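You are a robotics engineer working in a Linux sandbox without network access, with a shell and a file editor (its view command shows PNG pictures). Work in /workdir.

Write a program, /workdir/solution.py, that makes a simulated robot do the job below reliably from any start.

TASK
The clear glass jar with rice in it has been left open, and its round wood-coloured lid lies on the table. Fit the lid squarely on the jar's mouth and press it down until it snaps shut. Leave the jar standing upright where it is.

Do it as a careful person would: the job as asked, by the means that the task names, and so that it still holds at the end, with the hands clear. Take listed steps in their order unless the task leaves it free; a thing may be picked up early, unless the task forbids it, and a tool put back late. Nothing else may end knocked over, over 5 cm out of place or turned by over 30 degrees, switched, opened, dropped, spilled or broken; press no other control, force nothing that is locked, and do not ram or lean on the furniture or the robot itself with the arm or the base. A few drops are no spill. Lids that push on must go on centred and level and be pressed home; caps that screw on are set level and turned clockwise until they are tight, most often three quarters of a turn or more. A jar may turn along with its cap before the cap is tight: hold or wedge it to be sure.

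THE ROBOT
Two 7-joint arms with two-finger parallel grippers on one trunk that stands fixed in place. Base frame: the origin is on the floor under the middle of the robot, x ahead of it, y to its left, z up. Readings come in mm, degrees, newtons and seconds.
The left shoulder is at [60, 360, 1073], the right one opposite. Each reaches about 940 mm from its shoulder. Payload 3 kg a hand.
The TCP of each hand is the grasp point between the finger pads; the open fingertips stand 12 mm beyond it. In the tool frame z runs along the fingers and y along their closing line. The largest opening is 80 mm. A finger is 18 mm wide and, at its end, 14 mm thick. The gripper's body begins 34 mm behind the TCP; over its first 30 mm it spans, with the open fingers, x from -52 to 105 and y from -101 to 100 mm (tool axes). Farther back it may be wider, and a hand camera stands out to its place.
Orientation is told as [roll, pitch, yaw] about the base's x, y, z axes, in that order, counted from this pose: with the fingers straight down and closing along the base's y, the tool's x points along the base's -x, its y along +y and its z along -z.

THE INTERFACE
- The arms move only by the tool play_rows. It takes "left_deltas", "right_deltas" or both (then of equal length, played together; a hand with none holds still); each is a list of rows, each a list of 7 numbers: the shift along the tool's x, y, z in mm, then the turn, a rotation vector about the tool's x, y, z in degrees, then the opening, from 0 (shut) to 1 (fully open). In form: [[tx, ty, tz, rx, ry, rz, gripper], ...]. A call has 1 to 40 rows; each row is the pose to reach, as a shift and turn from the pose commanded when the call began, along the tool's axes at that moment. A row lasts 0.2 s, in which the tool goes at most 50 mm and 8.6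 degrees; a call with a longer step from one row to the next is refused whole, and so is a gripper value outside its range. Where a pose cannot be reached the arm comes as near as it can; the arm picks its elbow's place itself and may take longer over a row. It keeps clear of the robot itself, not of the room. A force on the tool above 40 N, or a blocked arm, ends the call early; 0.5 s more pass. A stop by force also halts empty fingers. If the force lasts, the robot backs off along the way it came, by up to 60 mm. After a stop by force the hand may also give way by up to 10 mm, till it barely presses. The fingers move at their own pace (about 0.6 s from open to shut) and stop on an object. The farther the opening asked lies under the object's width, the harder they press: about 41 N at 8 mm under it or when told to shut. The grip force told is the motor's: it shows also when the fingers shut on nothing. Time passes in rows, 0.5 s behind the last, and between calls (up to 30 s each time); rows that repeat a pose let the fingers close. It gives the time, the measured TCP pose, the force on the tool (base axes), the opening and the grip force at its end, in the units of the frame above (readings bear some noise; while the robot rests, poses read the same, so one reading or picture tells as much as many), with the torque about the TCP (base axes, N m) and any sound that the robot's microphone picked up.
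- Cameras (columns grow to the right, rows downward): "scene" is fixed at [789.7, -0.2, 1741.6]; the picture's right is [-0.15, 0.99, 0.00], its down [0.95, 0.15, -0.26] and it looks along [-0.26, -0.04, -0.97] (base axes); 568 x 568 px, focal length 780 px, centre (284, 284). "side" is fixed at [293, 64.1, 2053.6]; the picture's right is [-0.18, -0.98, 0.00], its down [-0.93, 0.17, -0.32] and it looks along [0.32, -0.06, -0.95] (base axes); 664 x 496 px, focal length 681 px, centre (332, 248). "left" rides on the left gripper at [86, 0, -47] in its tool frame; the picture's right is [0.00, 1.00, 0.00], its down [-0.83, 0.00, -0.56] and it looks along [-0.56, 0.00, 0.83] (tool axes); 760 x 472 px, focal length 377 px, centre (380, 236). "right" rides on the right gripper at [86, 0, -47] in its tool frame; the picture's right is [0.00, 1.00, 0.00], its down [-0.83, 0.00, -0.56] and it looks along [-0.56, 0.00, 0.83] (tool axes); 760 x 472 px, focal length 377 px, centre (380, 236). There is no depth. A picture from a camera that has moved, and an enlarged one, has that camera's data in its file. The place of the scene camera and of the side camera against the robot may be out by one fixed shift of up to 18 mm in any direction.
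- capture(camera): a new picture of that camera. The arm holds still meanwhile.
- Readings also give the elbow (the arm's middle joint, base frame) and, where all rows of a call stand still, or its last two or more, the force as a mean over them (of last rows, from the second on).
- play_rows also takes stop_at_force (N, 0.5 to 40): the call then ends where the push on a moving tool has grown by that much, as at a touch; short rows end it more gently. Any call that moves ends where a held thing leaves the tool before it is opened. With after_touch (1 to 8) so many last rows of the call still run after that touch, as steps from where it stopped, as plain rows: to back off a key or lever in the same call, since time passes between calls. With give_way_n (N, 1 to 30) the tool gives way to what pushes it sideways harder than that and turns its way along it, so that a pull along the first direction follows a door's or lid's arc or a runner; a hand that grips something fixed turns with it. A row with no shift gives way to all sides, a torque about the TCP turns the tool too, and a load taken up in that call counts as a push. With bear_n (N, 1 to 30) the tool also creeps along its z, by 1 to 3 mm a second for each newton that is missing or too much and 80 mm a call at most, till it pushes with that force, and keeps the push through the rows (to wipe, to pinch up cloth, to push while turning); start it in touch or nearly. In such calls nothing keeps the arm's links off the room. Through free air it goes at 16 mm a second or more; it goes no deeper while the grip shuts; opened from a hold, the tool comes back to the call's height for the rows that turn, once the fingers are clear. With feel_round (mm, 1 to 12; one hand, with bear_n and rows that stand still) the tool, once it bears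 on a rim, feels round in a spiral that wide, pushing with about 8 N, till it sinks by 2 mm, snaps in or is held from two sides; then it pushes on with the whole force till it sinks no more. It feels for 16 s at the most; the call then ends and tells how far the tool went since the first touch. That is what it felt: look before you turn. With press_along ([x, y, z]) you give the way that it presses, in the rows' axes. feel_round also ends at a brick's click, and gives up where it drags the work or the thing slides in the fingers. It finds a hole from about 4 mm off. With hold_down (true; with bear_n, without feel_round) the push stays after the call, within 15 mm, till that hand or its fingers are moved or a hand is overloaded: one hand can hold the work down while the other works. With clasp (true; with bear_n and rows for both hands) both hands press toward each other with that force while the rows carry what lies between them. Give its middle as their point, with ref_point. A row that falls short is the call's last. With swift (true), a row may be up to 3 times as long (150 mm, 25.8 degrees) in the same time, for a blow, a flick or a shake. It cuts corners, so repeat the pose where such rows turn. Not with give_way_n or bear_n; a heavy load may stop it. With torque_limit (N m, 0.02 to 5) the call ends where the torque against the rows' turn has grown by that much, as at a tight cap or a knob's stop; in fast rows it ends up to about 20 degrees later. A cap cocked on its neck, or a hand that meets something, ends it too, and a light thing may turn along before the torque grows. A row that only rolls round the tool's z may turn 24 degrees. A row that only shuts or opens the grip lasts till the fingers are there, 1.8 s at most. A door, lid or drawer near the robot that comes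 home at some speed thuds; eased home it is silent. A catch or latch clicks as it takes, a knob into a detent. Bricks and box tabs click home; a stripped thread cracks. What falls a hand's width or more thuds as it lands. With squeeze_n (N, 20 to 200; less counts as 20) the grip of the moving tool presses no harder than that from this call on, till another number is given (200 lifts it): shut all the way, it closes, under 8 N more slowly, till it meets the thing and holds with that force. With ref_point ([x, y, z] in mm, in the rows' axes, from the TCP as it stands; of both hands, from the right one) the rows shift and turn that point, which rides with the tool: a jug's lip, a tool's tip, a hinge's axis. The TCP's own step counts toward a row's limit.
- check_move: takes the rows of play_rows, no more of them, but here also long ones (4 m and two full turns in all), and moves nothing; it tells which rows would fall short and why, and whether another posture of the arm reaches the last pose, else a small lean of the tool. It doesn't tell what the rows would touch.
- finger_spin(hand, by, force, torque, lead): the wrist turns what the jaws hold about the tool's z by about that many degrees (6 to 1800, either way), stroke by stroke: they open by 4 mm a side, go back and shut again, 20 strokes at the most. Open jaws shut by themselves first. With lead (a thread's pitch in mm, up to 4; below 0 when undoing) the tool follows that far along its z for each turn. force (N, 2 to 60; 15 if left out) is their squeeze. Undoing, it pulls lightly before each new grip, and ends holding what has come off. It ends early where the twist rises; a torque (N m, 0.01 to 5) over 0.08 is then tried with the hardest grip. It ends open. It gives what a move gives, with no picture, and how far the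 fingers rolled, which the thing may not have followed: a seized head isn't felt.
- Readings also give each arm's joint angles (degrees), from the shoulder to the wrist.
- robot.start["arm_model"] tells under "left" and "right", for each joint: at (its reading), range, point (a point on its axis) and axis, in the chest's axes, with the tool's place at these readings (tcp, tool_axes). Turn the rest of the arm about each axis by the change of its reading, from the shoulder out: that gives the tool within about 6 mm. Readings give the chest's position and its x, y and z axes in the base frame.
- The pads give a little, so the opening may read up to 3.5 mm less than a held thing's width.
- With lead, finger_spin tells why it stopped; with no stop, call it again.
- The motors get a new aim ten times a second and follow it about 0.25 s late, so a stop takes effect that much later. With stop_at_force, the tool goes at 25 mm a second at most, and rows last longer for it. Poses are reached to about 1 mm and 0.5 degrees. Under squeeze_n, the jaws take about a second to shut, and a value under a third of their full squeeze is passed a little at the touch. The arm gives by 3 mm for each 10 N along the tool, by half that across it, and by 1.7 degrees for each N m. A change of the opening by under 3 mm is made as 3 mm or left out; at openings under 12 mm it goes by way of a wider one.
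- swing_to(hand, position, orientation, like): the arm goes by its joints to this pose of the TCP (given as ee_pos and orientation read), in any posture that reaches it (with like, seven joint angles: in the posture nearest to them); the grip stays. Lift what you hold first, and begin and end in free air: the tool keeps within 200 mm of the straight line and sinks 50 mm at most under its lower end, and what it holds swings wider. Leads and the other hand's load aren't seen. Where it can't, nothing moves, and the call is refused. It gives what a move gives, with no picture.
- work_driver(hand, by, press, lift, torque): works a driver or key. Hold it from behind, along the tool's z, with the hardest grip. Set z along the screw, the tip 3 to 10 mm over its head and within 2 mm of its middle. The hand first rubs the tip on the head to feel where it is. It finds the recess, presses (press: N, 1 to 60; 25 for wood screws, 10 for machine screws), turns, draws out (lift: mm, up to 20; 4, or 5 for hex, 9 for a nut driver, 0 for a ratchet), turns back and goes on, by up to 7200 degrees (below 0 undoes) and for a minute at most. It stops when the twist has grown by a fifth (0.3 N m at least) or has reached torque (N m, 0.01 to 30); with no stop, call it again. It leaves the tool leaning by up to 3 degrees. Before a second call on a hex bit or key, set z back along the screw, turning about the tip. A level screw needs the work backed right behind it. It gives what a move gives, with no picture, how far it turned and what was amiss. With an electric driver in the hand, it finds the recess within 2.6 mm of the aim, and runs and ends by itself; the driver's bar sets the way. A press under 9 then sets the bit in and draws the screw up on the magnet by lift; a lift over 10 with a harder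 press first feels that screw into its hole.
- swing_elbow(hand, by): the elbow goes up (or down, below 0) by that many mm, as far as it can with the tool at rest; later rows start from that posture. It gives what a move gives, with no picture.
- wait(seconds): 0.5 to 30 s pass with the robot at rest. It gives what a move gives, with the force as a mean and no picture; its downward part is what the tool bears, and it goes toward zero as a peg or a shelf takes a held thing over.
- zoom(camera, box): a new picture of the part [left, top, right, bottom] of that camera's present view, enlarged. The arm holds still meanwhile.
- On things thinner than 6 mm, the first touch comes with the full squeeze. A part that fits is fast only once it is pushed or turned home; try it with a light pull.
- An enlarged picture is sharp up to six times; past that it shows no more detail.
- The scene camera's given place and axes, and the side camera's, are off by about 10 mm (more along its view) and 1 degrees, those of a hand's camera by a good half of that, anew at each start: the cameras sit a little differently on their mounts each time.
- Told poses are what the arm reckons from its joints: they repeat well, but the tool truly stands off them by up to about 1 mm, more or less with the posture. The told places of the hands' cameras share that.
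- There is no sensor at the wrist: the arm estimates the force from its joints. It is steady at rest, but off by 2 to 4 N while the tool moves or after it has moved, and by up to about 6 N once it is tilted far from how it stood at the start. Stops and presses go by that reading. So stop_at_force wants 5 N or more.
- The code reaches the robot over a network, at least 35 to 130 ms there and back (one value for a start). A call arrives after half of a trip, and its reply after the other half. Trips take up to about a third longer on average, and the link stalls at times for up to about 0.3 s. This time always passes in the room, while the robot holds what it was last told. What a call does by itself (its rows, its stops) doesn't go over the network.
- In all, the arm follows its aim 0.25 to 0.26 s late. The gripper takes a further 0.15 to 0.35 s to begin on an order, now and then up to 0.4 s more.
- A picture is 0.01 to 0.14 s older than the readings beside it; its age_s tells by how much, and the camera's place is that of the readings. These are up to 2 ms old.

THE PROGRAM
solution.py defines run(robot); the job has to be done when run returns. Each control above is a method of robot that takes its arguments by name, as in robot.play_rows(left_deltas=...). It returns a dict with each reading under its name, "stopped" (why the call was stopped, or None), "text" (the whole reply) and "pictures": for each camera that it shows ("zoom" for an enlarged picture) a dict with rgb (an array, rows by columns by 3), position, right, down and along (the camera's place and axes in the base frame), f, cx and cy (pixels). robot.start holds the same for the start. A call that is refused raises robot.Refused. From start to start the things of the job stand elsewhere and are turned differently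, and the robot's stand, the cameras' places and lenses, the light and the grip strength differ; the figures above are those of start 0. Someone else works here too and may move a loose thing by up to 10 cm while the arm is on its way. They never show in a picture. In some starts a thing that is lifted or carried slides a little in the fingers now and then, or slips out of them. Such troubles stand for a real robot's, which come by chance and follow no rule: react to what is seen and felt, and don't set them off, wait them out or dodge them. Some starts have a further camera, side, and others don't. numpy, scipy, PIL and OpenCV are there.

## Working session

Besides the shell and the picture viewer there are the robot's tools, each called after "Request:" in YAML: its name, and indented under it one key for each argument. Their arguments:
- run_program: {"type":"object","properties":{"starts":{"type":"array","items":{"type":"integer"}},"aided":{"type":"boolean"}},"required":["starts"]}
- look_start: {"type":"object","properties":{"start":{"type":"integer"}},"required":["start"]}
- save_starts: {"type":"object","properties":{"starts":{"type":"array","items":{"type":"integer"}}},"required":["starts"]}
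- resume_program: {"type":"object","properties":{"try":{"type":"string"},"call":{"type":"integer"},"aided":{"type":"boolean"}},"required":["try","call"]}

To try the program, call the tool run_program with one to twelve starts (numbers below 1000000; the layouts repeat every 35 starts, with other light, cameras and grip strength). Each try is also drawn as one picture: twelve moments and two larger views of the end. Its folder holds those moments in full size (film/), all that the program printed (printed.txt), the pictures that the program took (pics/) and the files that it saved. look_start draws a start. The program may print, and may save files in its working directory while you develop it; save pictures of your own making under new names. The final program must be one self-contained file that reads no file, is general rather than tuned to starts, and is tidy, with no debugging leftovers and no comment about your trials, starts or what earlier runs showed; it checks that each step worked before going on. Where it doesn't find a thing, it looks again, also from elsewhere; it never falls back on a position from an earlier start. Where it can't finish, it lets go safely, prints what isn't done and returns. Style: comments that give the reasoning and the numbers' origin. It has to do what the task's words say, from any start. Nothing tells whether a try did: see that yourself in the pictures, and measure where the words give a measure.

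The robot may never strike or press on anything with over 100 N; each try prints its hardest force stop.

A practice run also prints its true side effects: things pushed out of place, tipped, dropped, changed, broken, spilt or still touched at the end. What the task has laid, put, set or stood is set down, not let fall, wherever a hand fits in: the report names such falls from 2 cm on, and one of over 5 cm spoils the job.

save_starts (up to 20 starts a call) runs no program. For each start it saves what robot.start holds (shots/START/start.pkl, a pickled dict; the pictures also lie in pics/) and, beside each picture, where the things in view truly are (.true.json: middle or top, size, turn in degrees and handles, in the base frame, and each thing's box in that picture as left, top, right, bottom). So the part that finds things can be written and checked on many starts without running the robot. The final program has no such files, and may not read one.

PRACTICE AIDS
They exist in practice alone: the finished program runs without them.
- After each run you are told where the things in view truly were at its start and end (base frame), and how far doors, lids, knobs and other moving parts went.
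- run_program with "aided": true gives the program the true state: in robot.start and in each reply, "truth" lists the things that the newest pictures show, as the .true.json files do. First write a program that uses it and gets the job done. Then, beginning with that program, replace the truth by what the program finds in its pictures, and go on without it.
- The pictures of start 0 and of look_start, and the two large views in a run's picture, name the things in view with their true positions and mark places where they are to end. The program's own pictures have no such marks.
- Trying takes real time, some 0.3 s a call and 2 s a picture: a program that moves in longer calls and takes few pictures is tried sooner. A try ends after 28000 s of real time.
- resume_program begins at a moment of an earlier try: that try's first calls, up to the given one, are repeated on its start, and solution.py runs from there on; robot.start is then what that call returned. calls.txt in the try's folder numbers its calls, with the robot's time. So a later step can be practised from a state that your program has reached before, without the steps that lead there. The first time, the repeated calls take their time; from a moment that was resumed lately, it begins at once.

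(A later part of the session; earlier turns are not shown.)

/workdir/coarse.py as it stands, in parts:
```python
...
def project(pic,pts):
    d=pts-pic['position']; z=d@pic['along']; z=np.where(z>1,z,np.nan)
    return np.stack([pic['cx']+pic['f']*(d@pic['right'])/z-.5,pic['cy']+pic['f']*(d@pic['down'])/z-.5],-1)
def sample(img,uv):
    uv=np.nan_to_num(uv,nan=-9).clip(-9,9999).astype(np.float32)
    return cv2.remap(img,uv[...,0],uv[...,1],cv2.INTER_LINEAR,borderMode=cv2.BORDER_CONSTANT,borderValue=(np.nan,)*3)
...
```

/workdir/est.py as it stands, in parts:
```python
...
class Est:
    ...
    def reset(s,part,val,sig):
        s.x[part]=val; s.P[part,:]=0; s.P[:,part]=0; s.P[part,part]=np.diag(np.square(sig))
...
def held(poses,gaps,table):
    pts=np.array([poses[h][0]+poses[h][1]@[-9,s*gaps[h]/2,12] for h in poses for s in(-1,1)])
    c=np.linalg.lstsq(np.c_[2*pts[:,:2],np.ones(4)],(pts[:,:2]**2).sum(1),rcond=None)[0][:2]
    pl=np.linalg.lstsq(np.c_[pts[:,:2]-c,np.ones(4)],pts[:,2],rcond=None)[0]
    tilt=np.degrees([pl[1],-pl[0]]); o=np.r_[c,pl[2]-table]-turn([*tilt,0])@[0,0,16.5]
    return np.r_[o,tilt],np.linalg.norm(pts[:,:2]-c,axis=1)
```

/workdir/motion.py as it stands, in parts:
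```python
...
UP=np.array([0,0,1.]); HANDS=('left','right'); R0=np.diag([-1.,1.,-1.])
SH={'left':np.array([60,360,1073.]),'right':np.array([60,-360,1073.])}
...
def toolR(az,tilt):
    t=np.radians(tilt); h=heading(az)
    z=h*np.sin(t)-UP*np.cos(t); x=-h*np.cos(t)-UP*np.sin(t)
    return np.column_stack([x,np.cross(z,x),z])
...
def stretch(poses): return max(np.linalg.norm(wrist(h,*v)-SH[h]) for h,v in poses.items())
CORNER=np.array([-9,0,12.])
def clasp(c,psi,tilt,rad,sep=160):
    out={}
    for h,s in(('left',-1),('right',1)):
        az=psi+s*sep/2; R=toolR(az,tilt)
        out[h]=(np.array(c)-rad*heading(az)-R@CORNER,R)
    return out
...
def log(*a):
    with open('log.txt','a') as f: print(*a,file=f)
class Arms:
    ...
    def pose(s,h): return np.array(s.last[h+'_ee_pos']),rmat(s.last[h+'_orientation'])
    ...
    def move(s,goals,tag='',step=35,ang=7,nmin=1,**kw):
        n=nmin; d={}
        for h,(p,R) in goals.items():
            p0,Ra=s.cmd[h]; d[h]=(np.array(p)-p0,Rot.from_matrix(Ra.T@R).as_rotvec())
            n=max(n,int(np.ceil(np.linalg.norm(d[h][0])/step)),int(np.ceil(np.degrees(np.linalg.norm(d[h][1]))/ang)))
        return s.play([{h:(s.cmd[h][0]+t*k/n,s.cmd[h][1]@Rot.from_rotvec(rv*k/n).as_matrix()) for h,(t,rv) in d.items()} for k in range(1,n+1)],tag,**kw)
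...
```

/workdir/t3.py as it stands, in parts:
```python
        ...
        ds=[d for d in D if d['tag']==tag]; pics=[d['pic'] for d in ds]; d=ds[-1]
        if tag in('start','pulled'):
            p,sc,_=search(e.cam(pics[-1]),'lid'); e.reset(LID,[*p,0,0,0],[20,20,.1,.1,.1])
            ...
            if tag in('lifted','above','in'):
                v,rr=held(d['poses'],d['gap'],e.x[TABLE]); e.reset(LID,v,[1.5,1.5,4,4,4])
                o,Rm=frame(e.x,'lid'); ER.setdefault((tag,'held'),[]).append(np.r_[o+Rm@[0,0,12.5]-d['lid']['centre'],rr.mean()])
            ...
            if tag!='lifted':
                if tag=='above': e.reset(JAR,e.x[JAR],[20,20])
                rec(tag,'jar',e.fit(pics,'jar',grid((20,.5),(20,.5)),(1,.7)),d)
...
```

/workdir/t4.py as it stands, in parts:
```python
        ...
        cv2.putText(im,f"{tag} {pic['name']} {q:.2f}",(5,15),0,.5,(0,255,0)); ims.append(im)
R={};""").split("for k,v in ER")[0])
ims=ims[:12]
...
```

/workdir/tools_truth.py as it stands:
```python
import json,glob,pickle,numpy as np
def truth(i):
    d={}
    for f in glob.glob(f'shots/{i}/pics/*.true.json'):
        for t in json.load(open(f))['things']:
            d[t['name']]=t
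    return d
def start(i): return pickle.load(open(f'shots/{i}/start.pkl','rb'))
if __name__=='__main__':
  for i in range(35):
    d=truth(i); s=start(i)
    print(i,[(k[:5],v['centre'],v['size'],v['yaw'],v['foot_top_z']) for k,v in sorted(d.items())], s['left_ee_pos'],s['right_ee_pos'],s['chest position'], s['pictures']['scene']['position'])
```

View /workdir/pics/a.png

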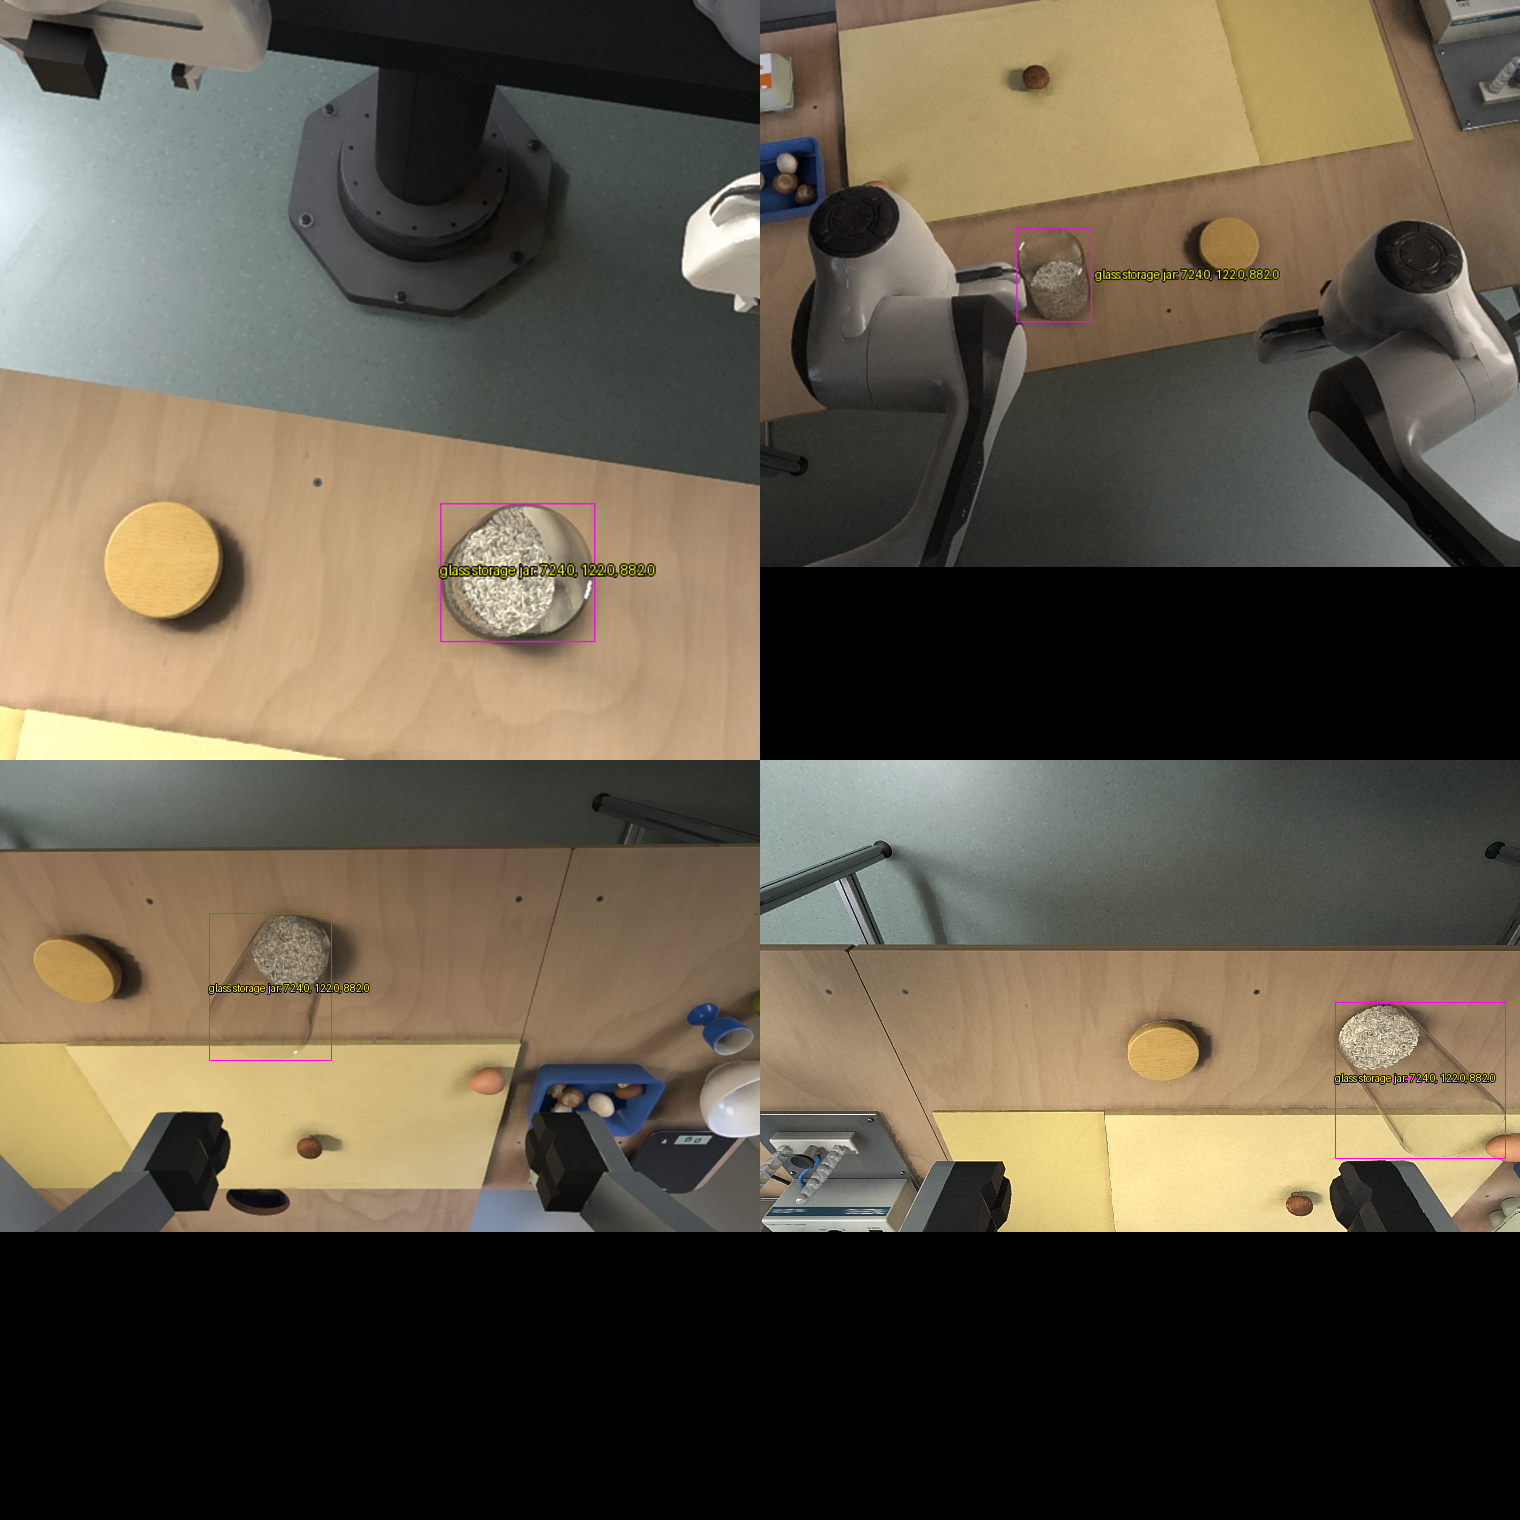

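```bash
cd /workdir && cat > t6.py <<'E'
import pickle,sys,cv2,numpy as np
D=pickle.load(open(sys.argv[1],'rb'))
ims=[]
for d in D:
    im=cv2.resize(d['pic']['rgb'],(475,295),interpolation=cv2.INTER_AREA).copy(); cv2.putText(im,d['tag']+' '+d['cam'],(5,18),0,.6,(0,255,0),2); ims.append(im)
while len(ims)%4: ims.append(ims[0]*0)
cv2.imwrite('pics/a.png',np.vstack([np.hstack(ims[i:i+4]) for i in range(0,len(ims),4)])[...,::-1])
E
python t6.py data/19.pkl; time python t3.py | cut -c1-220
```

```text
data/18.pkl [ 0.8 -2.7 -3.6  0.4  0.1 -0.4 -5.8 -0.7  7.8  0.1 -0.9 -0.1] 801.9
data/19.pkl [ 3.   1.7 -2.3  0.1 -0.4  0.2  2.1  7.3 -3.9  0.2  0.1  0.7] 805.1
data/20.pkl [ 2.6  2.6 -6.7  0.1  0.4  0.  -0.6 -5.   5.8 -0.1  0.1 -0.2] 796.5
data/21.pkl [ 4.1  2.2 -3.   0.2 -0.   0.1  1.9  1.8 -3.6  0.2 -0.5  0.2] 804.5
data/22.pkl [ 6.2  1.3  4.7  0.1  0.1 -0.1 -0.5 -1.5  2.   0.7  0.  -0.1] 804.5
data/23.pkl [  1.3   2.3  -5.1  -0.1   0.1   0.6   4.2   2.  -10.    0.5  -0.6   0.2] 801.7
data/39.pkl [-1.6  0.9 -5.8 -0.1 -0.2  0.   2.2 -0.4  6.8  0.2 -0.4 -0.2] 801.3
data/40.pkl [-2.6 -2.5  4.4 -0.   0.4 -0.3  4.2  0.5 -4.4  0.1 -0.1 -0.2] 798.7
data/47.pkl [ 2.9  5.1 -3.  -0.3  0.4 -0.3 -2.5 -7.  -4.2  0.4 -0.2  0. ] 797.3
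data/67.pkl [-2.5  9.3 -5.9  0.7 -0.3  0.1  0.2 -0.7 -7.1 -0.2 -0.  -0.2] 803.4
data/68.pkl [ 1.   2.6  0.8  0.2  0.3  0.6 -1.3  2.2  4.   0.1 -0.3 -0.2] 800.9
('start', 'lid') 22 mean [ 2.2 -0.9  0.8] sd [3.5 5.4 2.4] max [12.2 13.7  4.9] q [72. 75. 76. 79.] 0.86 chi [1.1 9.6]
('station', 'lid') 15 mean [ 1.3 -2.6 -0.2] sd [1.4 2.5 2.3] max [4.9 7.1 5.4] q [0. 0. 0. 0.] 0.78 chi [1.6 8.2]
('hover', 'lid') 10 mean [1.  0.9 2.6] sd [1.3 0.7 0.9] max [2.9 2.1 4.1] q [0. 0. 0. 0.] 0.15 chi [ 1.6 15.2]
('low', 'lid') 10 mean [0.6 1.  1.6] sd [1.2 0.5 0.8] max [2.5 2.  2.9] q [0. 0. 0. 0.] 0.17 chi [1.4 4.2]
('lifted', 'held') 11 mean [ 0.  -0.  -0.5 48.9] sd [0.2 0.3 0.5 0.2] max [0.6 0.5 1.1]
('lifted', 'lid') 11 mean [0.5 1.4 0.8] sd [0.7 0.7 2.4] max [1.5 2.7 3.8] q [83. 85. 90. 91.] 0.92 chi [4.1 8.5]
('above', 'held') 11 mean [-0.1  0.1  0.4 48.8] sd [0.4 0.5 1.1 0.2] max [0.8 1.  3.6]
('above', 'lid') 11 mean [0.7 0.8 1. ] sd [0.9 0.9 2.4] max [1.9 3.  4.1] q [87. 88. 88. 89.] 0.91 chi [ 3.1 12. ]
('above', 'jar') 11 mean [0.7 2.4 1.2] sd [1.1 1.9 2.6] max [2.8 5.3 4.6] q [80. 88. 95. 95.] 0.96 chi [3.1 4.9]
('above', 'rel') 11 mean [ -0.   -1.6  -0.2 179.1   1.1  -0.3] sd [0.6 1.4 0.7 1.  1.4 0.6] max [1.  3.3 1.4]
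('in', 'held') 11 mean [-0.2  0.2  0.3 48.9] sd [0.3 0.4 1.1 0.2] max [0.7 1.  3.2]
('in', 'lid') 11 mean [0.6 0.9 1.1] sd [0.6 0.9 2.5] max [1.9 3.2 5.2] q [81. 84. 88. 88.] 0.9 chi [2.6 8.1]
('in', 'jar') 11 mean [0.8 2.  1.3] sd [1.  1.5 2.7] max [2.4 3.9 4.9] q [76. 84. 88. 95.] 0.97 chi [ 1.5 51.5]
('in', 'rel') 11 mean [ -0.2  -1.1  -0.2 157.1   0.8  -0.2] sd [0.8 1.6 0.6 0.7 1.4 0.5] max [1.8 3.1 1.3]
('released', 'lid') 11 mean [0.8 0.9 1.4] sd [0.7 0.7 2.6] max [2.  1.8 5.1] q [85. 85. 87. 88.] 0.92 chi [ 1.  11.2]
('released', 'jar') 11 mean [0.8 2.2 1.4] sd [1.  1.7 2.7] max [2.5 4.2 5.1] q [80. 81. 84. 85.] 0.9 chi [ 3.7 16.3]
('released', 'rel') 11 mean [  0.1  -1.3  -0.1 155.6  -0.2   0.1] sd [0.5 1.5 0.5 0.5 0.4 0.2] max [1.4 2.7 0.9]
('pressed', 'lid') 11 mean [2.5 2.2 1.1] sd [0.7 0.4 2.4] max [3.8 2.8 4.9] q [79. 80. 82. 82.] 0.84 chi [0.6 1.2]
('pressed', 'jar') 8 mean [0.8 2.2 1.5] sd [1.1 1.9 2.9] max [2.2 4.  5.1] q [46. 47. 50. 53.] 0.58 chi [1.3 4.9]
('pressed', 'rel') 11 mean [  1.7  -0.4  -0.8 154.2  -0.3   0.2] sd [0.9 1.7 1.5 0.8 0.3 0.4] max [2.9 3.4 4. ]
('hook', 'lid') 6 mean [ 0.9 -1.9 -1.2] sd [1.4 1.3 2.1] max [2.6 4.6 3.1] q [71. 72. 82. 88.] 0.85 chi [ 2.4 19.5]
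station {'l0': (0.01, 0.95), 'l1': (0.23, 0.66), 'l3': (-0.14, 0.89), 'l4': (-1.61, 0.0), 'l5': (0.05, 0.82)}
hover {'l0': (0.75, 0.53), 'l1': (-0.09, 0.39), 'l2': (1.98, 0.03), 'l3': (1.13, 0.01), 'l4': (1.2, 0.03), 'l5': (2.34, 0.01)}
low {'l0': (0.62, 0.5), 'l1': (0.44, 0.85), 'l2': (0.04, 0.47), 'l3': (1.47, 0.47), 'l4': (0.54, 0.47), 'l5': (0.9, 0.54), 'l6': (-0.93, 0.0)}
above {'j0': (0.03, 0.95), 'j1': (0.03, 0.94), 'l0': (-0.01, 0.77), 'l2': (0.16, 0.99), 'l3': (0.14, 1.0), 'l4': (-0.01, 0.92), 'l5': (0.69, 0.38), 'l6': (-0.04, 0.71)}
released {'j0': (0.08, 0.86), 'j1': (0.09, 0.91), 'l0': (0.06, 0.84), 'l2': (0.28, 0.91), 'l3': (0.21, 0.99), 'l4': (0.05, 0.97), 'l5': (0.03, 0.94), 'l6': (-0.42, 0.62)}
real	0m16.110s
user	0m15.534s
sys	0m1.161s
```

View /workdir/pics/a.png

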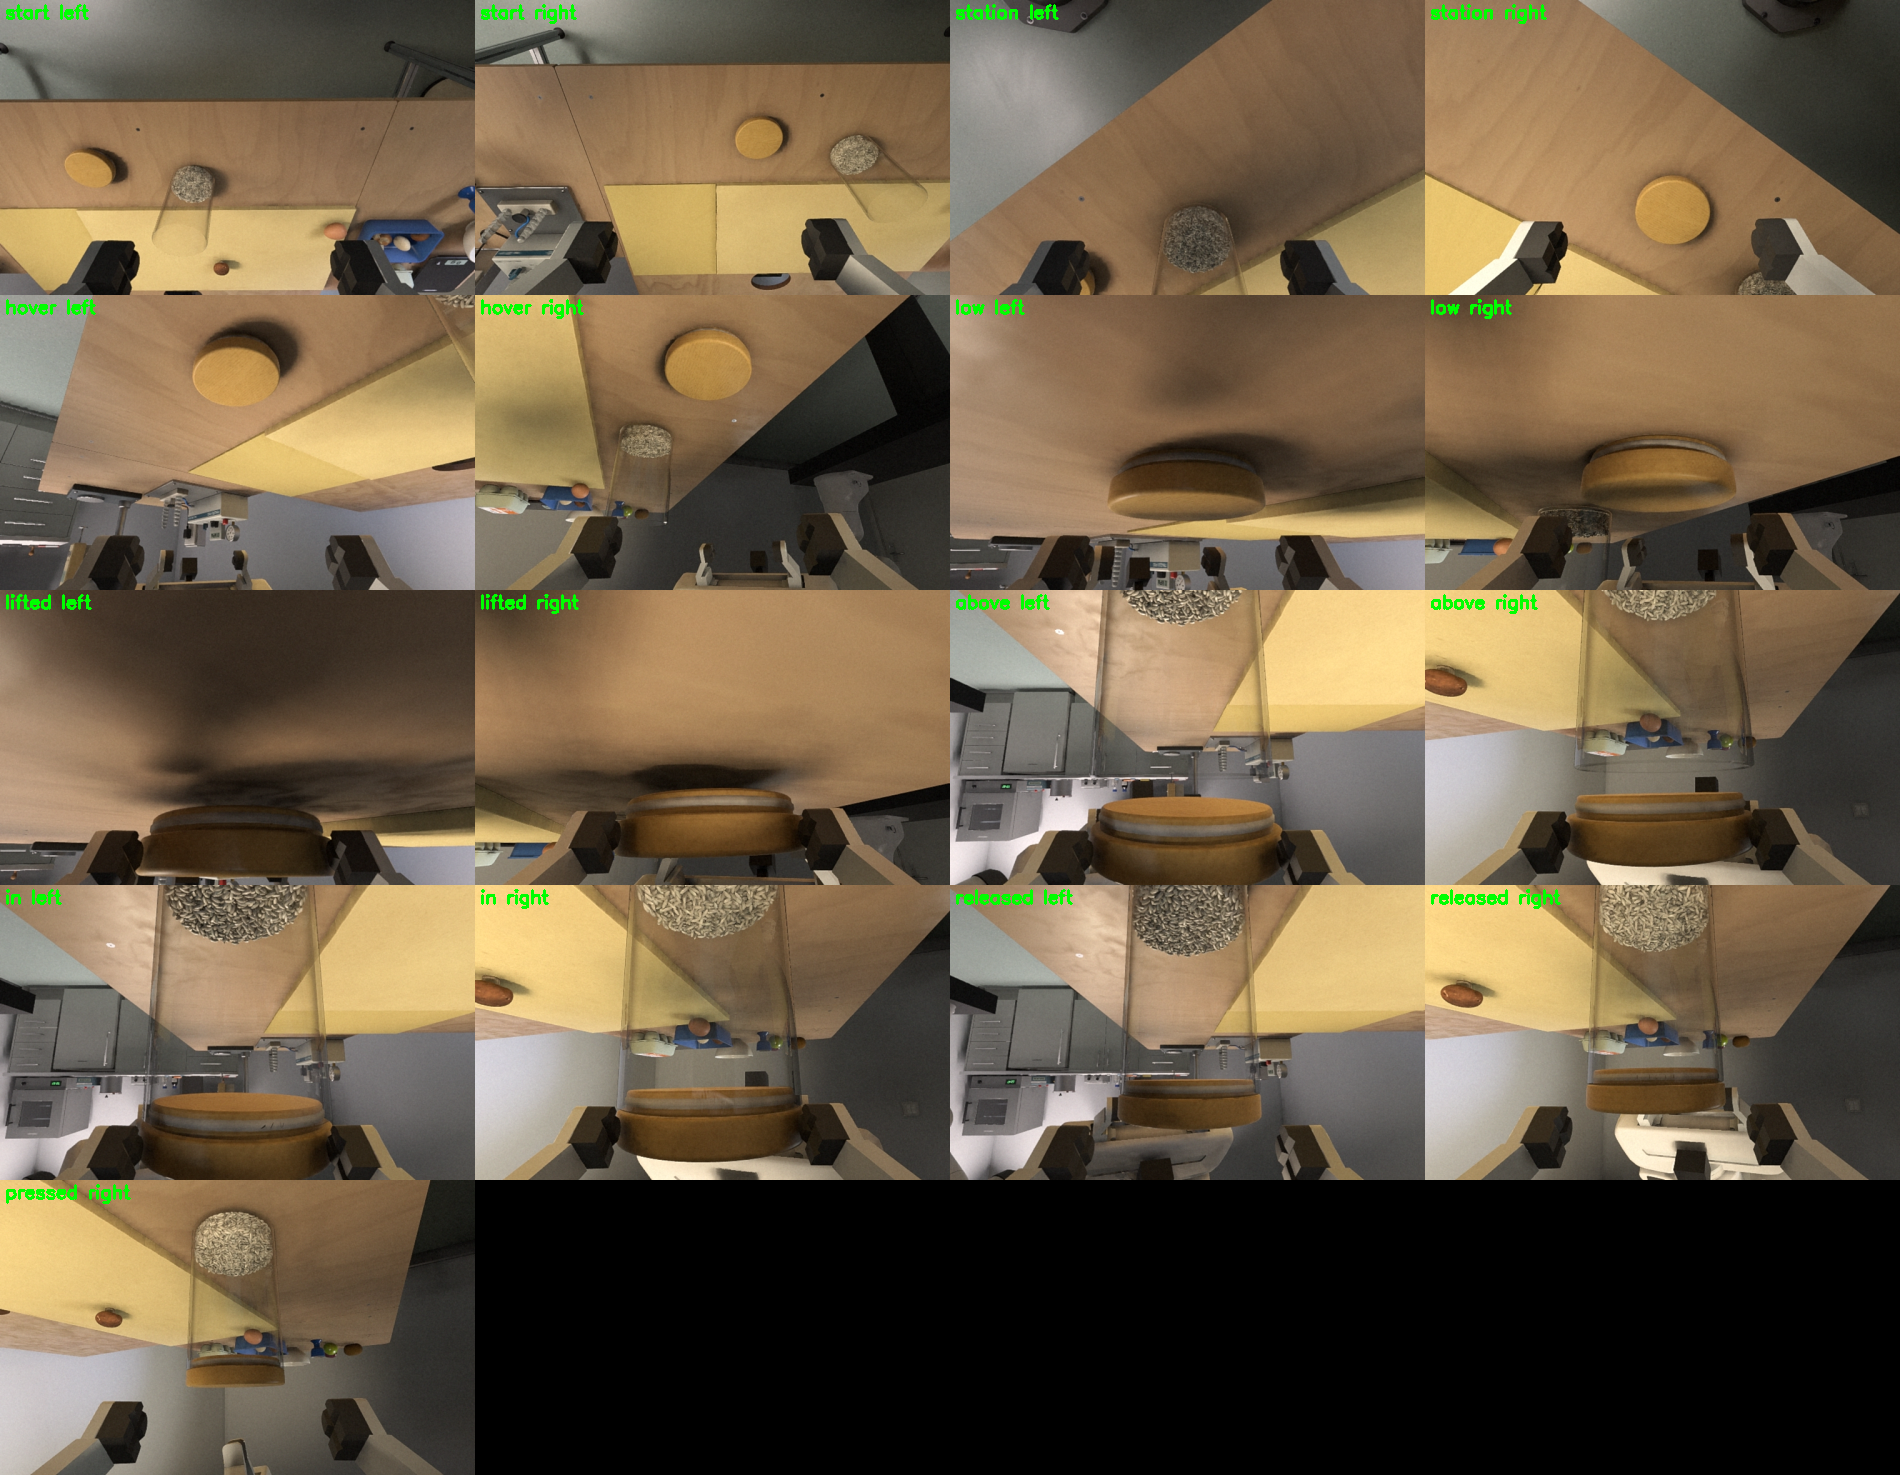

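```bash
cd /workdir && python - <<'E'
s=open('t3.py').read()
s=s.replace("if tag in('start','pulled'):","if tag=='pulled': continue\n        if tag in('start','hover'):")
s=s.replace("v,rr=held(d['poses'],d['gap'],e.x[TABLE]); e.reset(LID,v,[1.5,1.5,4,4,4])","""if tag=='lifted':
                    K=e.P[:,TABLE]/(e.P[TABLE,TABLE]+.5); e.x=e.x+K*(800-e.x[TABLE]); e.P=e.P-np.outer(K,e.P[TABLE]); e.P[:12,:12]+=np.diag(np.array([2,2,2,.1,.1,.1]*2)**2)
                v,rr=held(d['poses'],d['gap'],e.x[TABLE]); e.reset(LID,v,[.5,.5,*([.7,2,2] if tag=='lifted' else [3,4,4])])""")
open('t3b.py','w').write(s)
E
python t3b.py | cut -c1-200
```

```text
data/18.pkl [ 0.8 -4.8 -1.7  0.4  0.1 -0.4 -6.4 -2.7  8.9  0.2 -0.7 -0.3] 800.3
data/19.pkl [ 2.6 -3.5  0.2  0.  -0.6  0.3  3.4  2.4 -2.9  0.1 -0.5  0.8] 800.2
data/20.pkl [ 1.9  6.8 -8.4  0.5  0.3  0.   0.2 -1.9  3.7  0.2  0.2 -0. ] 799.5
data/21.pkl [ 3.8 -0.5  0.2  0.1 -0.   0.2  2.9 -2.  -2.4  0.1 -0.5  0.3] 800.4
data/22.pkl [ 4.9 -0.3 11.1  0.1 -0.  -0.   0.9 -5.2  2.6  0.7  0.  -0.1] 800.5
data/23.pkl [  0.2   0.3  -3.5  -0.1   0.1   0.6   5.4  -0.5 -10.4   0.3  -0.6   0.2] 800.2
data/39.pkl [-2.1  0.2 -4.6 -0.2 -0.2 -0.   2.9 -1.   6.2  0.3 -0.2 -0. ] 800.1
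data/40.pkl [-3.  -0.2  4.1  0.1  0.4 -0.3  4.1  2.3 -6.2  0.2  0.1 -0.2] 799.9
data/47.pkl [ 2.7  7.  -3.4 -0.2  0.2 -0.2 -2.1 -5.5 -5.4  0.5 -0.2  0. ] 799.5
data/67.pkl [-2.5  6.4 -4.5  0.5 -0.4  0.   0.6 -3.4 -7.3 -0.1 -0.2 -0.1] 800.2
data/68.pkl [ 0.7  1.6  1.6  0.3  0.2  0.6 -0.6  1.1  3.4  0.1 -0.4 -0.1] 800.1
('start', 'lid') 22 mean [ 2.2 -0.9  0.8] sd [3.5 5.4 2.4] max [12.2 13.7  4.9] q [72. 75. 76. 79.] 0.86 chi [1.1 9.6]
('station', 'lid') 15 mean [ 1.3 -2.6 -0.2] sd [1.4 2.5 2.3] max [4.9 7.1 5.4] q [0. 0. 0. 0.] 0.78 chi [1.6 8.2]
('hover', 'lid') 22 mean [ 1.3  3.8 -0.6] sd [1.8 2.  2.3] max [6.1 6.6 4.9] q [71. 77. 77. 77.] 0.86 chi [1.2 4.7]
('low', 'lid') 22 mean [ 1.1  3.  -0.8] sd [1.1 1.8 2. ] max [2.7 5.  3.5] q [70. 72. 74. 74.] 0.79 chi [ 3.5 10.7]
('lifted', 'held') 11 mean [ 0.  -0.  -0.5 48.9] sd [0.2 0.3 0.5 0.2] max [0.6 0.5 1.1]
('lifted', 'lid') 11 mean [ 0.1  0.1 -0.3] sd [0.3 0.4 0.5] max [0.5 0.8 0.9] q [89. 90. 91. 91.] 0.93 chi [4.7 8.9]
('above', 'held') 11 mean [-0.1  0.1  0.4 48.8] sd [0.4 0.5 1.1 0.2] max [0.8 1.  3.6]
('above', 'lid') 11 mean [-0.   0.2 -0.1] sd [0.4 0.6 0.5] max [0.7 1.3 1. ] q [88. 90. 90. 91.] 0.91 chi [2.  8.9]
('above', 'jar') 11 mean [0.2 0.4 0. ] sd [0.8 3.3 0.3] max [1.6 9.2 0.5] q [76. 79. 82. 84.] 0.94 chi [1.4 4.5]
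('above', 'rel') 11 mean [ -0.2  -0.2  -0.1 179.    1.   -0.3] sd [0.9 3.2 0.5 0.9 1.3 0.5] max [1.9 9.1 1.2]
('in', 'held') 11 mean [-0.2  0.2  0.3 48.9] sd [0.3 0.4 1.1 0.2] max [0.7 1.  3.2]
('in', 'lid') 11 mean [-0.   0.2 -0.1] sd [0.4 0.5 0.4] max [0.6 1.3 0.8] q [86. 89. 90. 90.] 0.91 chi [1.2 3.8]
('in', 'jar') 11 mean [0.1 0.2 0.1] sd [0.8 3.2 0.3] max [1.7 9.2 0.5] q [69. 76. 84. 85.] 0.96 chi [ 0.5 17.6]
('in', 'rel') 11 mean [ -0.1   0.1  -0.1 157.1   0.8  -0.3] sd [0.8 3.2 0.4 0.5 1.3 0.4] max [1.9 9.  0.7]
('released', 'lid') 11 mean [0.1 0.3 0.1] sd [0.5 0.7 0.4] max [0.8 1.2 0.7] q [86. 88. 91. 91.] 0.92 chi [1.9 6.4]
('released', 'jar') 11 mean [-0.   0.3  0.1] sd [0.8 3.1 0.3] max [1.2 8.7 0.5] q [56. 69. 71. 72.] 0.83 chi [ 4.2 16.4]
('released', 'rel') 11 mean [  0.1  -0.    0.1 155.6  -0.    0.1] sd [0.6 2.8 0.3 0.3 0.3 0.2] max [1.1 7.5 0.6]
('pressed', 'lid') 11 mean [ 1.7  1.7 -0.2] sd [0.6 0.7 0.6] max [2.9 2.7 0.9] q [78. 83. 83. 83.] 0.84 chi [0.7 5.1]
('pressed', 'jar') 8 mean [-0.   1.2  0.2] sd [0.7 1.5 0.3] max [1.1 3.6 0.5] q [43. 50. 50. 53.] 0.57 chi [1.1 5.8]
('pressed', 'rel') 11 mean [  1.8   0.2  -0.4 154.2  -0.3   0.2] sd [0.9 1.6 0.6 0.6 0.3 0.4] max [3.1 2.4 1.1]
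('hook', 'lid') 6 mean [ 0.9 -1.9 -1.2] sd [1.4 1.3 2.1] max [2.6 4.6 3.1] q [71. 72. 82. 88.] 0.85 chi [ 2.4 19.5]
station {'l0': (0.01, 0.95), 'l1': (0.23, 0.66), 'l3': (-0.14, 0.89), 'l4': (-1.61, 0.0), 'l5': (0.05, 0.82)}
hover {'l0': (0.01, 0.91), 'l1': (0.04, 0.75)}
low {'l0': (-0.24, 0.58), 'l1': (0.09, 0.95), 'l2': (0.21, 1.0), 'l3': (0.19, 0.99), 'l4': (-0.08, 1.0), 'l5': (0.12, 0.86)}
above {'j0': (0.02, 0.91), 'j1': (0.01, 0.89), 'l0': (0.08, 0.81), 'l2': (0.15, 0.99), 'l3': (0.13, 1.0), 'l4': (0.01, 0.92), 'l5': (1.37, 0.0), 'l6': (-0.06, 0.72)}
released {'j0': (0.29, 0.75), 'j1': (-0.0, 0.84), 'l0': (0.06, 0.86), 'l2': (0.28, 0.91), 'l3': (0.2, 1.0), 'l4': (0.05, 0.97), 'l5': (0.06, 0.93), 'l6': (-0.39, 0.59)}
```

```bash
cd /workdir && python - <<'E'
s=open('t3b.py').read()
s=s.replace("                if tag=='above': e.reset","""                if tag=='above': prof(e,pics,d,f)
                if tag=='above': e.reset""")
s=s.replace("R={};","""ims=[]
def prof(e,pics,d,f):
    row=[]
    for p in pics:
        c=e.cam(p); o=np.r_[d['jar']['centre'][:2],800.]; eye=c['position']-o
        D_,az=np.hypot(*eye[:2]),np.arctan2(eye[1],eye[0])
        for sg in(-1,1):
            r=np.arange(40,60,.1)[None]; z=np.arange(170,20,-1.)[:,None]; a=az+sg*np.arccos(r/D_)
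            P=o+np.stack(np.broadcast_arrays(r*np.cos(a),r*np.sin(a),z),-1)
            im=np.nan_to_num(sample(p['rgb'].astype(np.float32),project(c,P))); im=np.clip(im*1.4,0,255); im[:8,100]=(255,0,0); im[-25:,100]=(255,0,0); im[:,0]=0
            row.append(im.astype(np.uint8))
    ims.append(np.hstack(row))
R={};""").split("for k,v in ER")[0]
s+="""
ims.append(ims[0]*0)
cv2.imwrite('pics/a.png',np.hstack([np.vstack(ims[:6]),np.vstack(ims[6:])])[...,::-1])
print(np.array(ER['above','jar']), [q for q,_ in Q['above','jar']])
"""
exec(s)
E
```

```text
data/18.pkl [ 0.8 -4.8 -1.7  0.4  0.1 -0.4 -6.4 -2.7  8.9  0.2 -0.7 -0.3] 800.3
data/19.pkl [ 2.6 -3.5  0.2  0.  -0.6  0.3  3.4  2.4 -2.9  0.1 -0.5  0.8] 800.2
data/20.pkl [ 1.9  6.8 -8.4  0.5  0.3  0.   0.2 -1.9  3.7  0.2  0.2 -0. ] 799.5
data/21.pkl [ 3.8 -0.5  0.2  0.1 -0.   0.2  2.9 -2.  -2.4  0.1 -0.5  0.3] 800.4
data/22.pkl [ 4.9 -0.3 11.1  0.1 -0.  -0.   0.9 -5.2  2.6  0.7  0.  -0.1] 800.5
data/23.pkl [  0.2   0.3  -3.5  -0.1   0.1   0.6   5.4  -0.5 -10.4   0.3  -0.6   0.2] 800.2
data/39.pkl [-2.1  0.2 -4.6 -0.2 -0.2 -0.   2.9 -1.   6.2  0.3 -0.2 -0. ] 800.1
data/40.pkl [-3.  -0.2  4.1  0.1  0.4 -0.3  4.1  2.3 -6.2  0.2  0.1 -0.2] 799.9
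data/47.pkl [ 2.7  7.  -3.4 -0.2  0.2 -0.2 -2.1 -5.5 -5.4  0.5 -0.2  0. ] 799.5
data/67.pkl [-2.5  6.4 -4.5  0.5 -0.4  0.   0.6 -3.4 -7.3 -0.1 -0.2 -0.1] 800.2
data/68.pkl [ 0.7  1.6  1.6  0.3  0.2  0.6 -0.6  1.1  3.4  0.1 -0.4 -0.1] 800.1
[[ 0.3  0.2  0.4]
 [-0.4 -0.5  0.3]
 [ 1.6 -9.2 -0.5]
 [ 1.6  0.8  0.4]
 [-0.6 -0.4  0.4]
 [ 0.7  3.   0.1]
 [-0.3  2.1  0.1]
 [ 0.7  1.  -0.2]
 [-0.3  3.3 -0.5]
 [-1.   2.8  0.1]
 [-0.2  1.1  0. ]] [np.float64(0.9513888888888888), np.float64(0.8217054263565892), np.float64(0.7638888888888888), np.float64(0.9166666666666666), np.float64(0.9583333333333334), np.float64(0.9652777777777778), np.float64(0.8409090909090909), np.float64(0.9861111111111112), np.float64(0.9861111111111112), np.float64(0.9384615384615385), np.float64(0.794392523364486)]
```

View /workdir/pics/a.png

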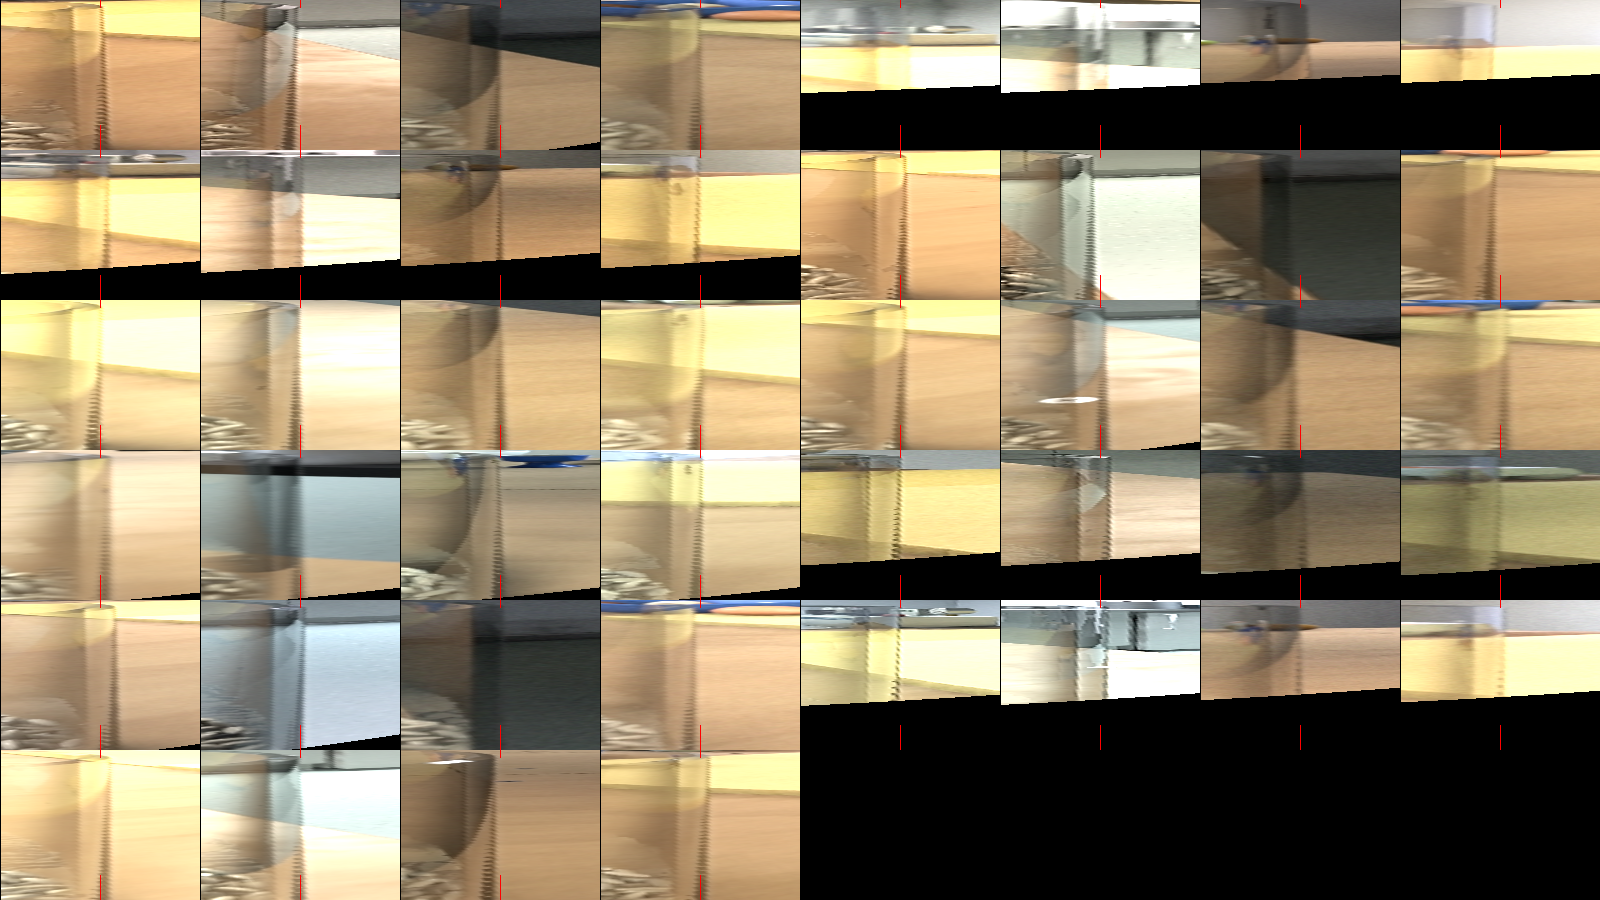

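```bash
cd /workdir && cat > drag.py <<'E'
def run(robot):
    a=Arms(robot)
    def see(c='right'):
        T={t['name']:t for t in robot.capture(camera=c)['truth']}
        log('  lid',T.get('lid',{}).get('centre'),T.get('lid',{}).get('tilt'))
        return np.array(T['lid']['centre'],float)
    lid=see(); top=np.r_[lid[:2],825]
    h='right'; a.gap[h]=40
    d=lid-SH[h]; az=np.degrees(np.arctan2(d[1],d[0])); R=toolR(az,25)
    p=top-R@CORNER
    a.move({h:(p+100*UP,R)},'over'); a.move({h:(p+12*UP,R)},'down')
    a.move({h:(p-10*UP,R)},'touch',step=1.5,stop_at_force=5)
    log(a.last['text'][:300]); log(a.pose(h)[0]+R@CORNER)
    p=a.pose(h)[0]-4*UP
    a.move({h:(p,R)},'bear',step=1.5)
    for d in([-60,0,0],[0,-50,0],[20,30,0]):
        p=p+d; a.move({h:(p,R)},'drag',step=8); see()
    a.move({h:(p+200*UP,R)},'up')
    lid=see(); top=np.r_[lid[:2],825]
    psi=min(range(-30,46,3),key=lambda s:stretch(clasp(top,s,30,22)))
    a.gap={h:76 for h in HANDS}
    a.move(clasp(top+190*UP,psi,30,100),'over')
    a.move(clasp(top+190*UP,psi,30,45),'over')
    a.move(clasp(top+12*UP,psi,30,22),'down')
    a.move(clasp(top-10*UP,psi,30,22),'touch',step=1.5,stop_at_force=5)
    log([a.pose(h)[0]+a.pose(h)[1]@CORNER for h in HANDS]); see()
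    a.move(clasp(top+12*UP,psi,30,22),'up')
E
cat motion.py drag.py > solution.py; python tools_truth.py | sed 's/, \[100[^)]*)/)/g' | cut -c1-90 | grep -v xxx | head -35
```

```text
0 [('glass', [724.0, 122.0, 882.0])] [577.2, 240.2, 1203.3] [477.1, -196.3, 1173.2] [0.0, 
1 [('glass', [617.0, 156.0, 882.0]), ('lid', [700.0, -170.0, 813.0])] [529.3, 218.9, 1131.
2 [('glass', [731.0, 198.0, 882.0]), ('lid', [800.0, -120.0, 813.0])] [498.4, 266.5, 1127.
3 [('glass', [650.0, 51.0, 882.0]), ('lid', [750.0, -120.0, 813.0])] [588.6, 251.3, 1190.4
4 [('glass', [841.0, 161.0, 882.0]), ('lid', [800.0, -120.0, 813.0])] [558.4, 334.7, 1200.
5 [('glass', [604.0, 103.0, 882.0]), ('lid', [700.0, -70.0, 813.0])] [491.5, 247.1, 1202.5
6 [('glass', [689.0, 140.0, 882.0]), ('lid', [700.0, -120.0, 813.0])] [522.6, 316.9, 1159.
7 [('glass', [708.0, 62.0, 882.0]), ('lid', [700.0, -170.0, 813.0])] [481.0, 199.2, 1186.8
8 [('glass', [705.0, 51.0, 882.0]), ('lid', [800.0, -120.0, 813.0])] [611.2, 276.3, 1098.6
9 [('glass', [687.0, 0.0, 882.0]), ('lid', [750.0, -170.0, 813.0])] [586.8, 226.4, 1096.8]
10 [('glass', [795.0, 19.0, 882.0])] [523.8, 261.8, 1165.9] [595.5, -322.4, 1205.2] [-0.1,
11 [('glass', [651.0, 180.0, 882.0]), ('lid', [700.0, -70.0, 813.0])] [508.4, 266.9, 1164.
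12 [('glass', [769.0, 10.0, 882.0]), ('lid', [800.0, -170.0, 813.0])] [482.4, 204.9, 1133.
13 [('glass', [625.0, 58.0, 882.0]), ('lid', [700.0, -170.0, 813.0])] [509.8, 237.6, 1201.
14 [('glass', [705.0, 161.0, 882.0]), ('lid', [700.0, -170.0, 813.0])] [483.0, 292.1, 1131
15 [('glass', [766.0, 146.0, 882.0]), ('lid', [750.0, -70.0, 813.0])] [463.5, 231.3, 1168.
16 [('glass', [801.0, 33.0, 882.0]), ('lid', [750.0, -170.0, 813.0])] [602.5, 194.2, 1175.
17 [('glass', [782.0, 149.0, 882.0]), ('lid', [750.0, -70.0, 813.0])] [486.2, 235.1, 1202.
18 [('glass', [654.0, 173.0, 882.0]), ('lid', [700.0, -120.0, 813.0])] [528.8, 319.1, 1134
19 [('glass', [797.0, 100.0, 882.0]), ('lid', [750.0, -120.0, 813.0])] [508.1, 203.8, 1175
20 [('glass', [735.0, -13.0, 882.0]), ('lid', [700.0, -170.0, 813.0])] [479.1, 195.4, 1200
21 [('glass', [734.0, 213.0, 882.0]), ('lid', [800.0, -120.0, 813.0])] [532.5, 285.1, 1178
22 [('glass', [647.0, 111.0, 882.0]), ('lid', [750.0, -120.0, 813.0])] [532.5, 233.9, 1178
23 [('glass', [694.0, 214.0, 882.0]), ('lid', [750.0, -70.0, 813.0])] [493.9, 284.7, 1096.
24 [('glass', [758.0, 50.0, 882.0]), ('lid', [750.0, -120.0, 813.0])] [518.3, 275.7, 1170.
25 [('glass', [648.0, 72.0, 882.0]), ('lid', [700.0, -170.0, 813.0])] [518.8, 181.8, 1181.
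26 [('glass', [784.0, 59.0, 882.0]), ('lid', [750.0, -120.0, 813.0])] [506.3, 229.6, 1105.
27 [('glass', [689.0, 164.0, 882.0]), ('lid', [700.0, -70.0, 813.0])] [586.6, 272.7, 1147.
28 [('glass', [713.0, 41.0, 882.0]), ('lid', [700.0, -120.0, 813.0])] [480.9, 210.4, 1105.
29 [('glass', [728.0, 149.0, 882.0]), ('lid', [700.0, -120.0, 813.0])] [485.6, 288.8, 1203
30 [('glass', [663.0, 96.0, 882.0]), ('lid', [750.0, -120.0, 813.0])] [458.2, 249.5, 1160.
31 [('glass', [722.0, 222.0, 882.0])] [532.5, 277.1, 1181.8] [406.0, -60.1, 1101.5] [-0.0,
32 [('glass', [806.0, 30.0, 882.0]), ('lid', [750.0, -170.0, 813.0])] [551.3, 148.4, 1166.
33 [('glass', [795.0, 128.0, 882.0]), ('lid', [750.0, -170.0, 813.0])] [515.3, 222.3, 1123
34 [('egg', [899.0, 458.0, 834.0], [43.0, 43.0, 57.0], -167.0, [803.0, 864.0]), ('glass', 
```

Request:
run_program:
  starts: [2,21]
  aided: true

```text
start 2: the program ran to its end; ended at 24 s after 19 calls; force stops 0; side effects: none; picture: runs/010_start2/film.png
truly, at the start (base frame, mm): glass storage jar middle [731.0, 198.0, 882.0], turned 104.0 degrees; lid middle [800.0, -120.0, 813.0], turned -90.0 degrees
truly, at the end (base frame, mm): glass storage jar middle [731.0, 198.0, 882.0], turned 104.0 degrees; lid middle [759.0, -140.0, 813.0], turned -89.0 degrees; small foam sheet middle [1159.0, -354.0, 802.0], turned -90.0 degrees

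start 21: the program ran to its end; ended at 24 s after 19 calls; force stops 0; side effects: none; picture: runs/010_start21/film.png
truly, at the start (base frame, mm): glass storage jar middle [734.0, 213.0, 882.0], turned 108.0 degrees; lid middle [800.0, -120.0, 813.0], turned -90.0 degrees
truly, at the end (base frame, mm): glass storage jar middle [734.0, 213.0, 882.0], turned 108.0 degrees; lid middle [760.0, -139.0, 813.0], turned -90.0 degrees; small foam sheet middle [1159.0, -354.0, 802.0], turned -90.0 degrees
```

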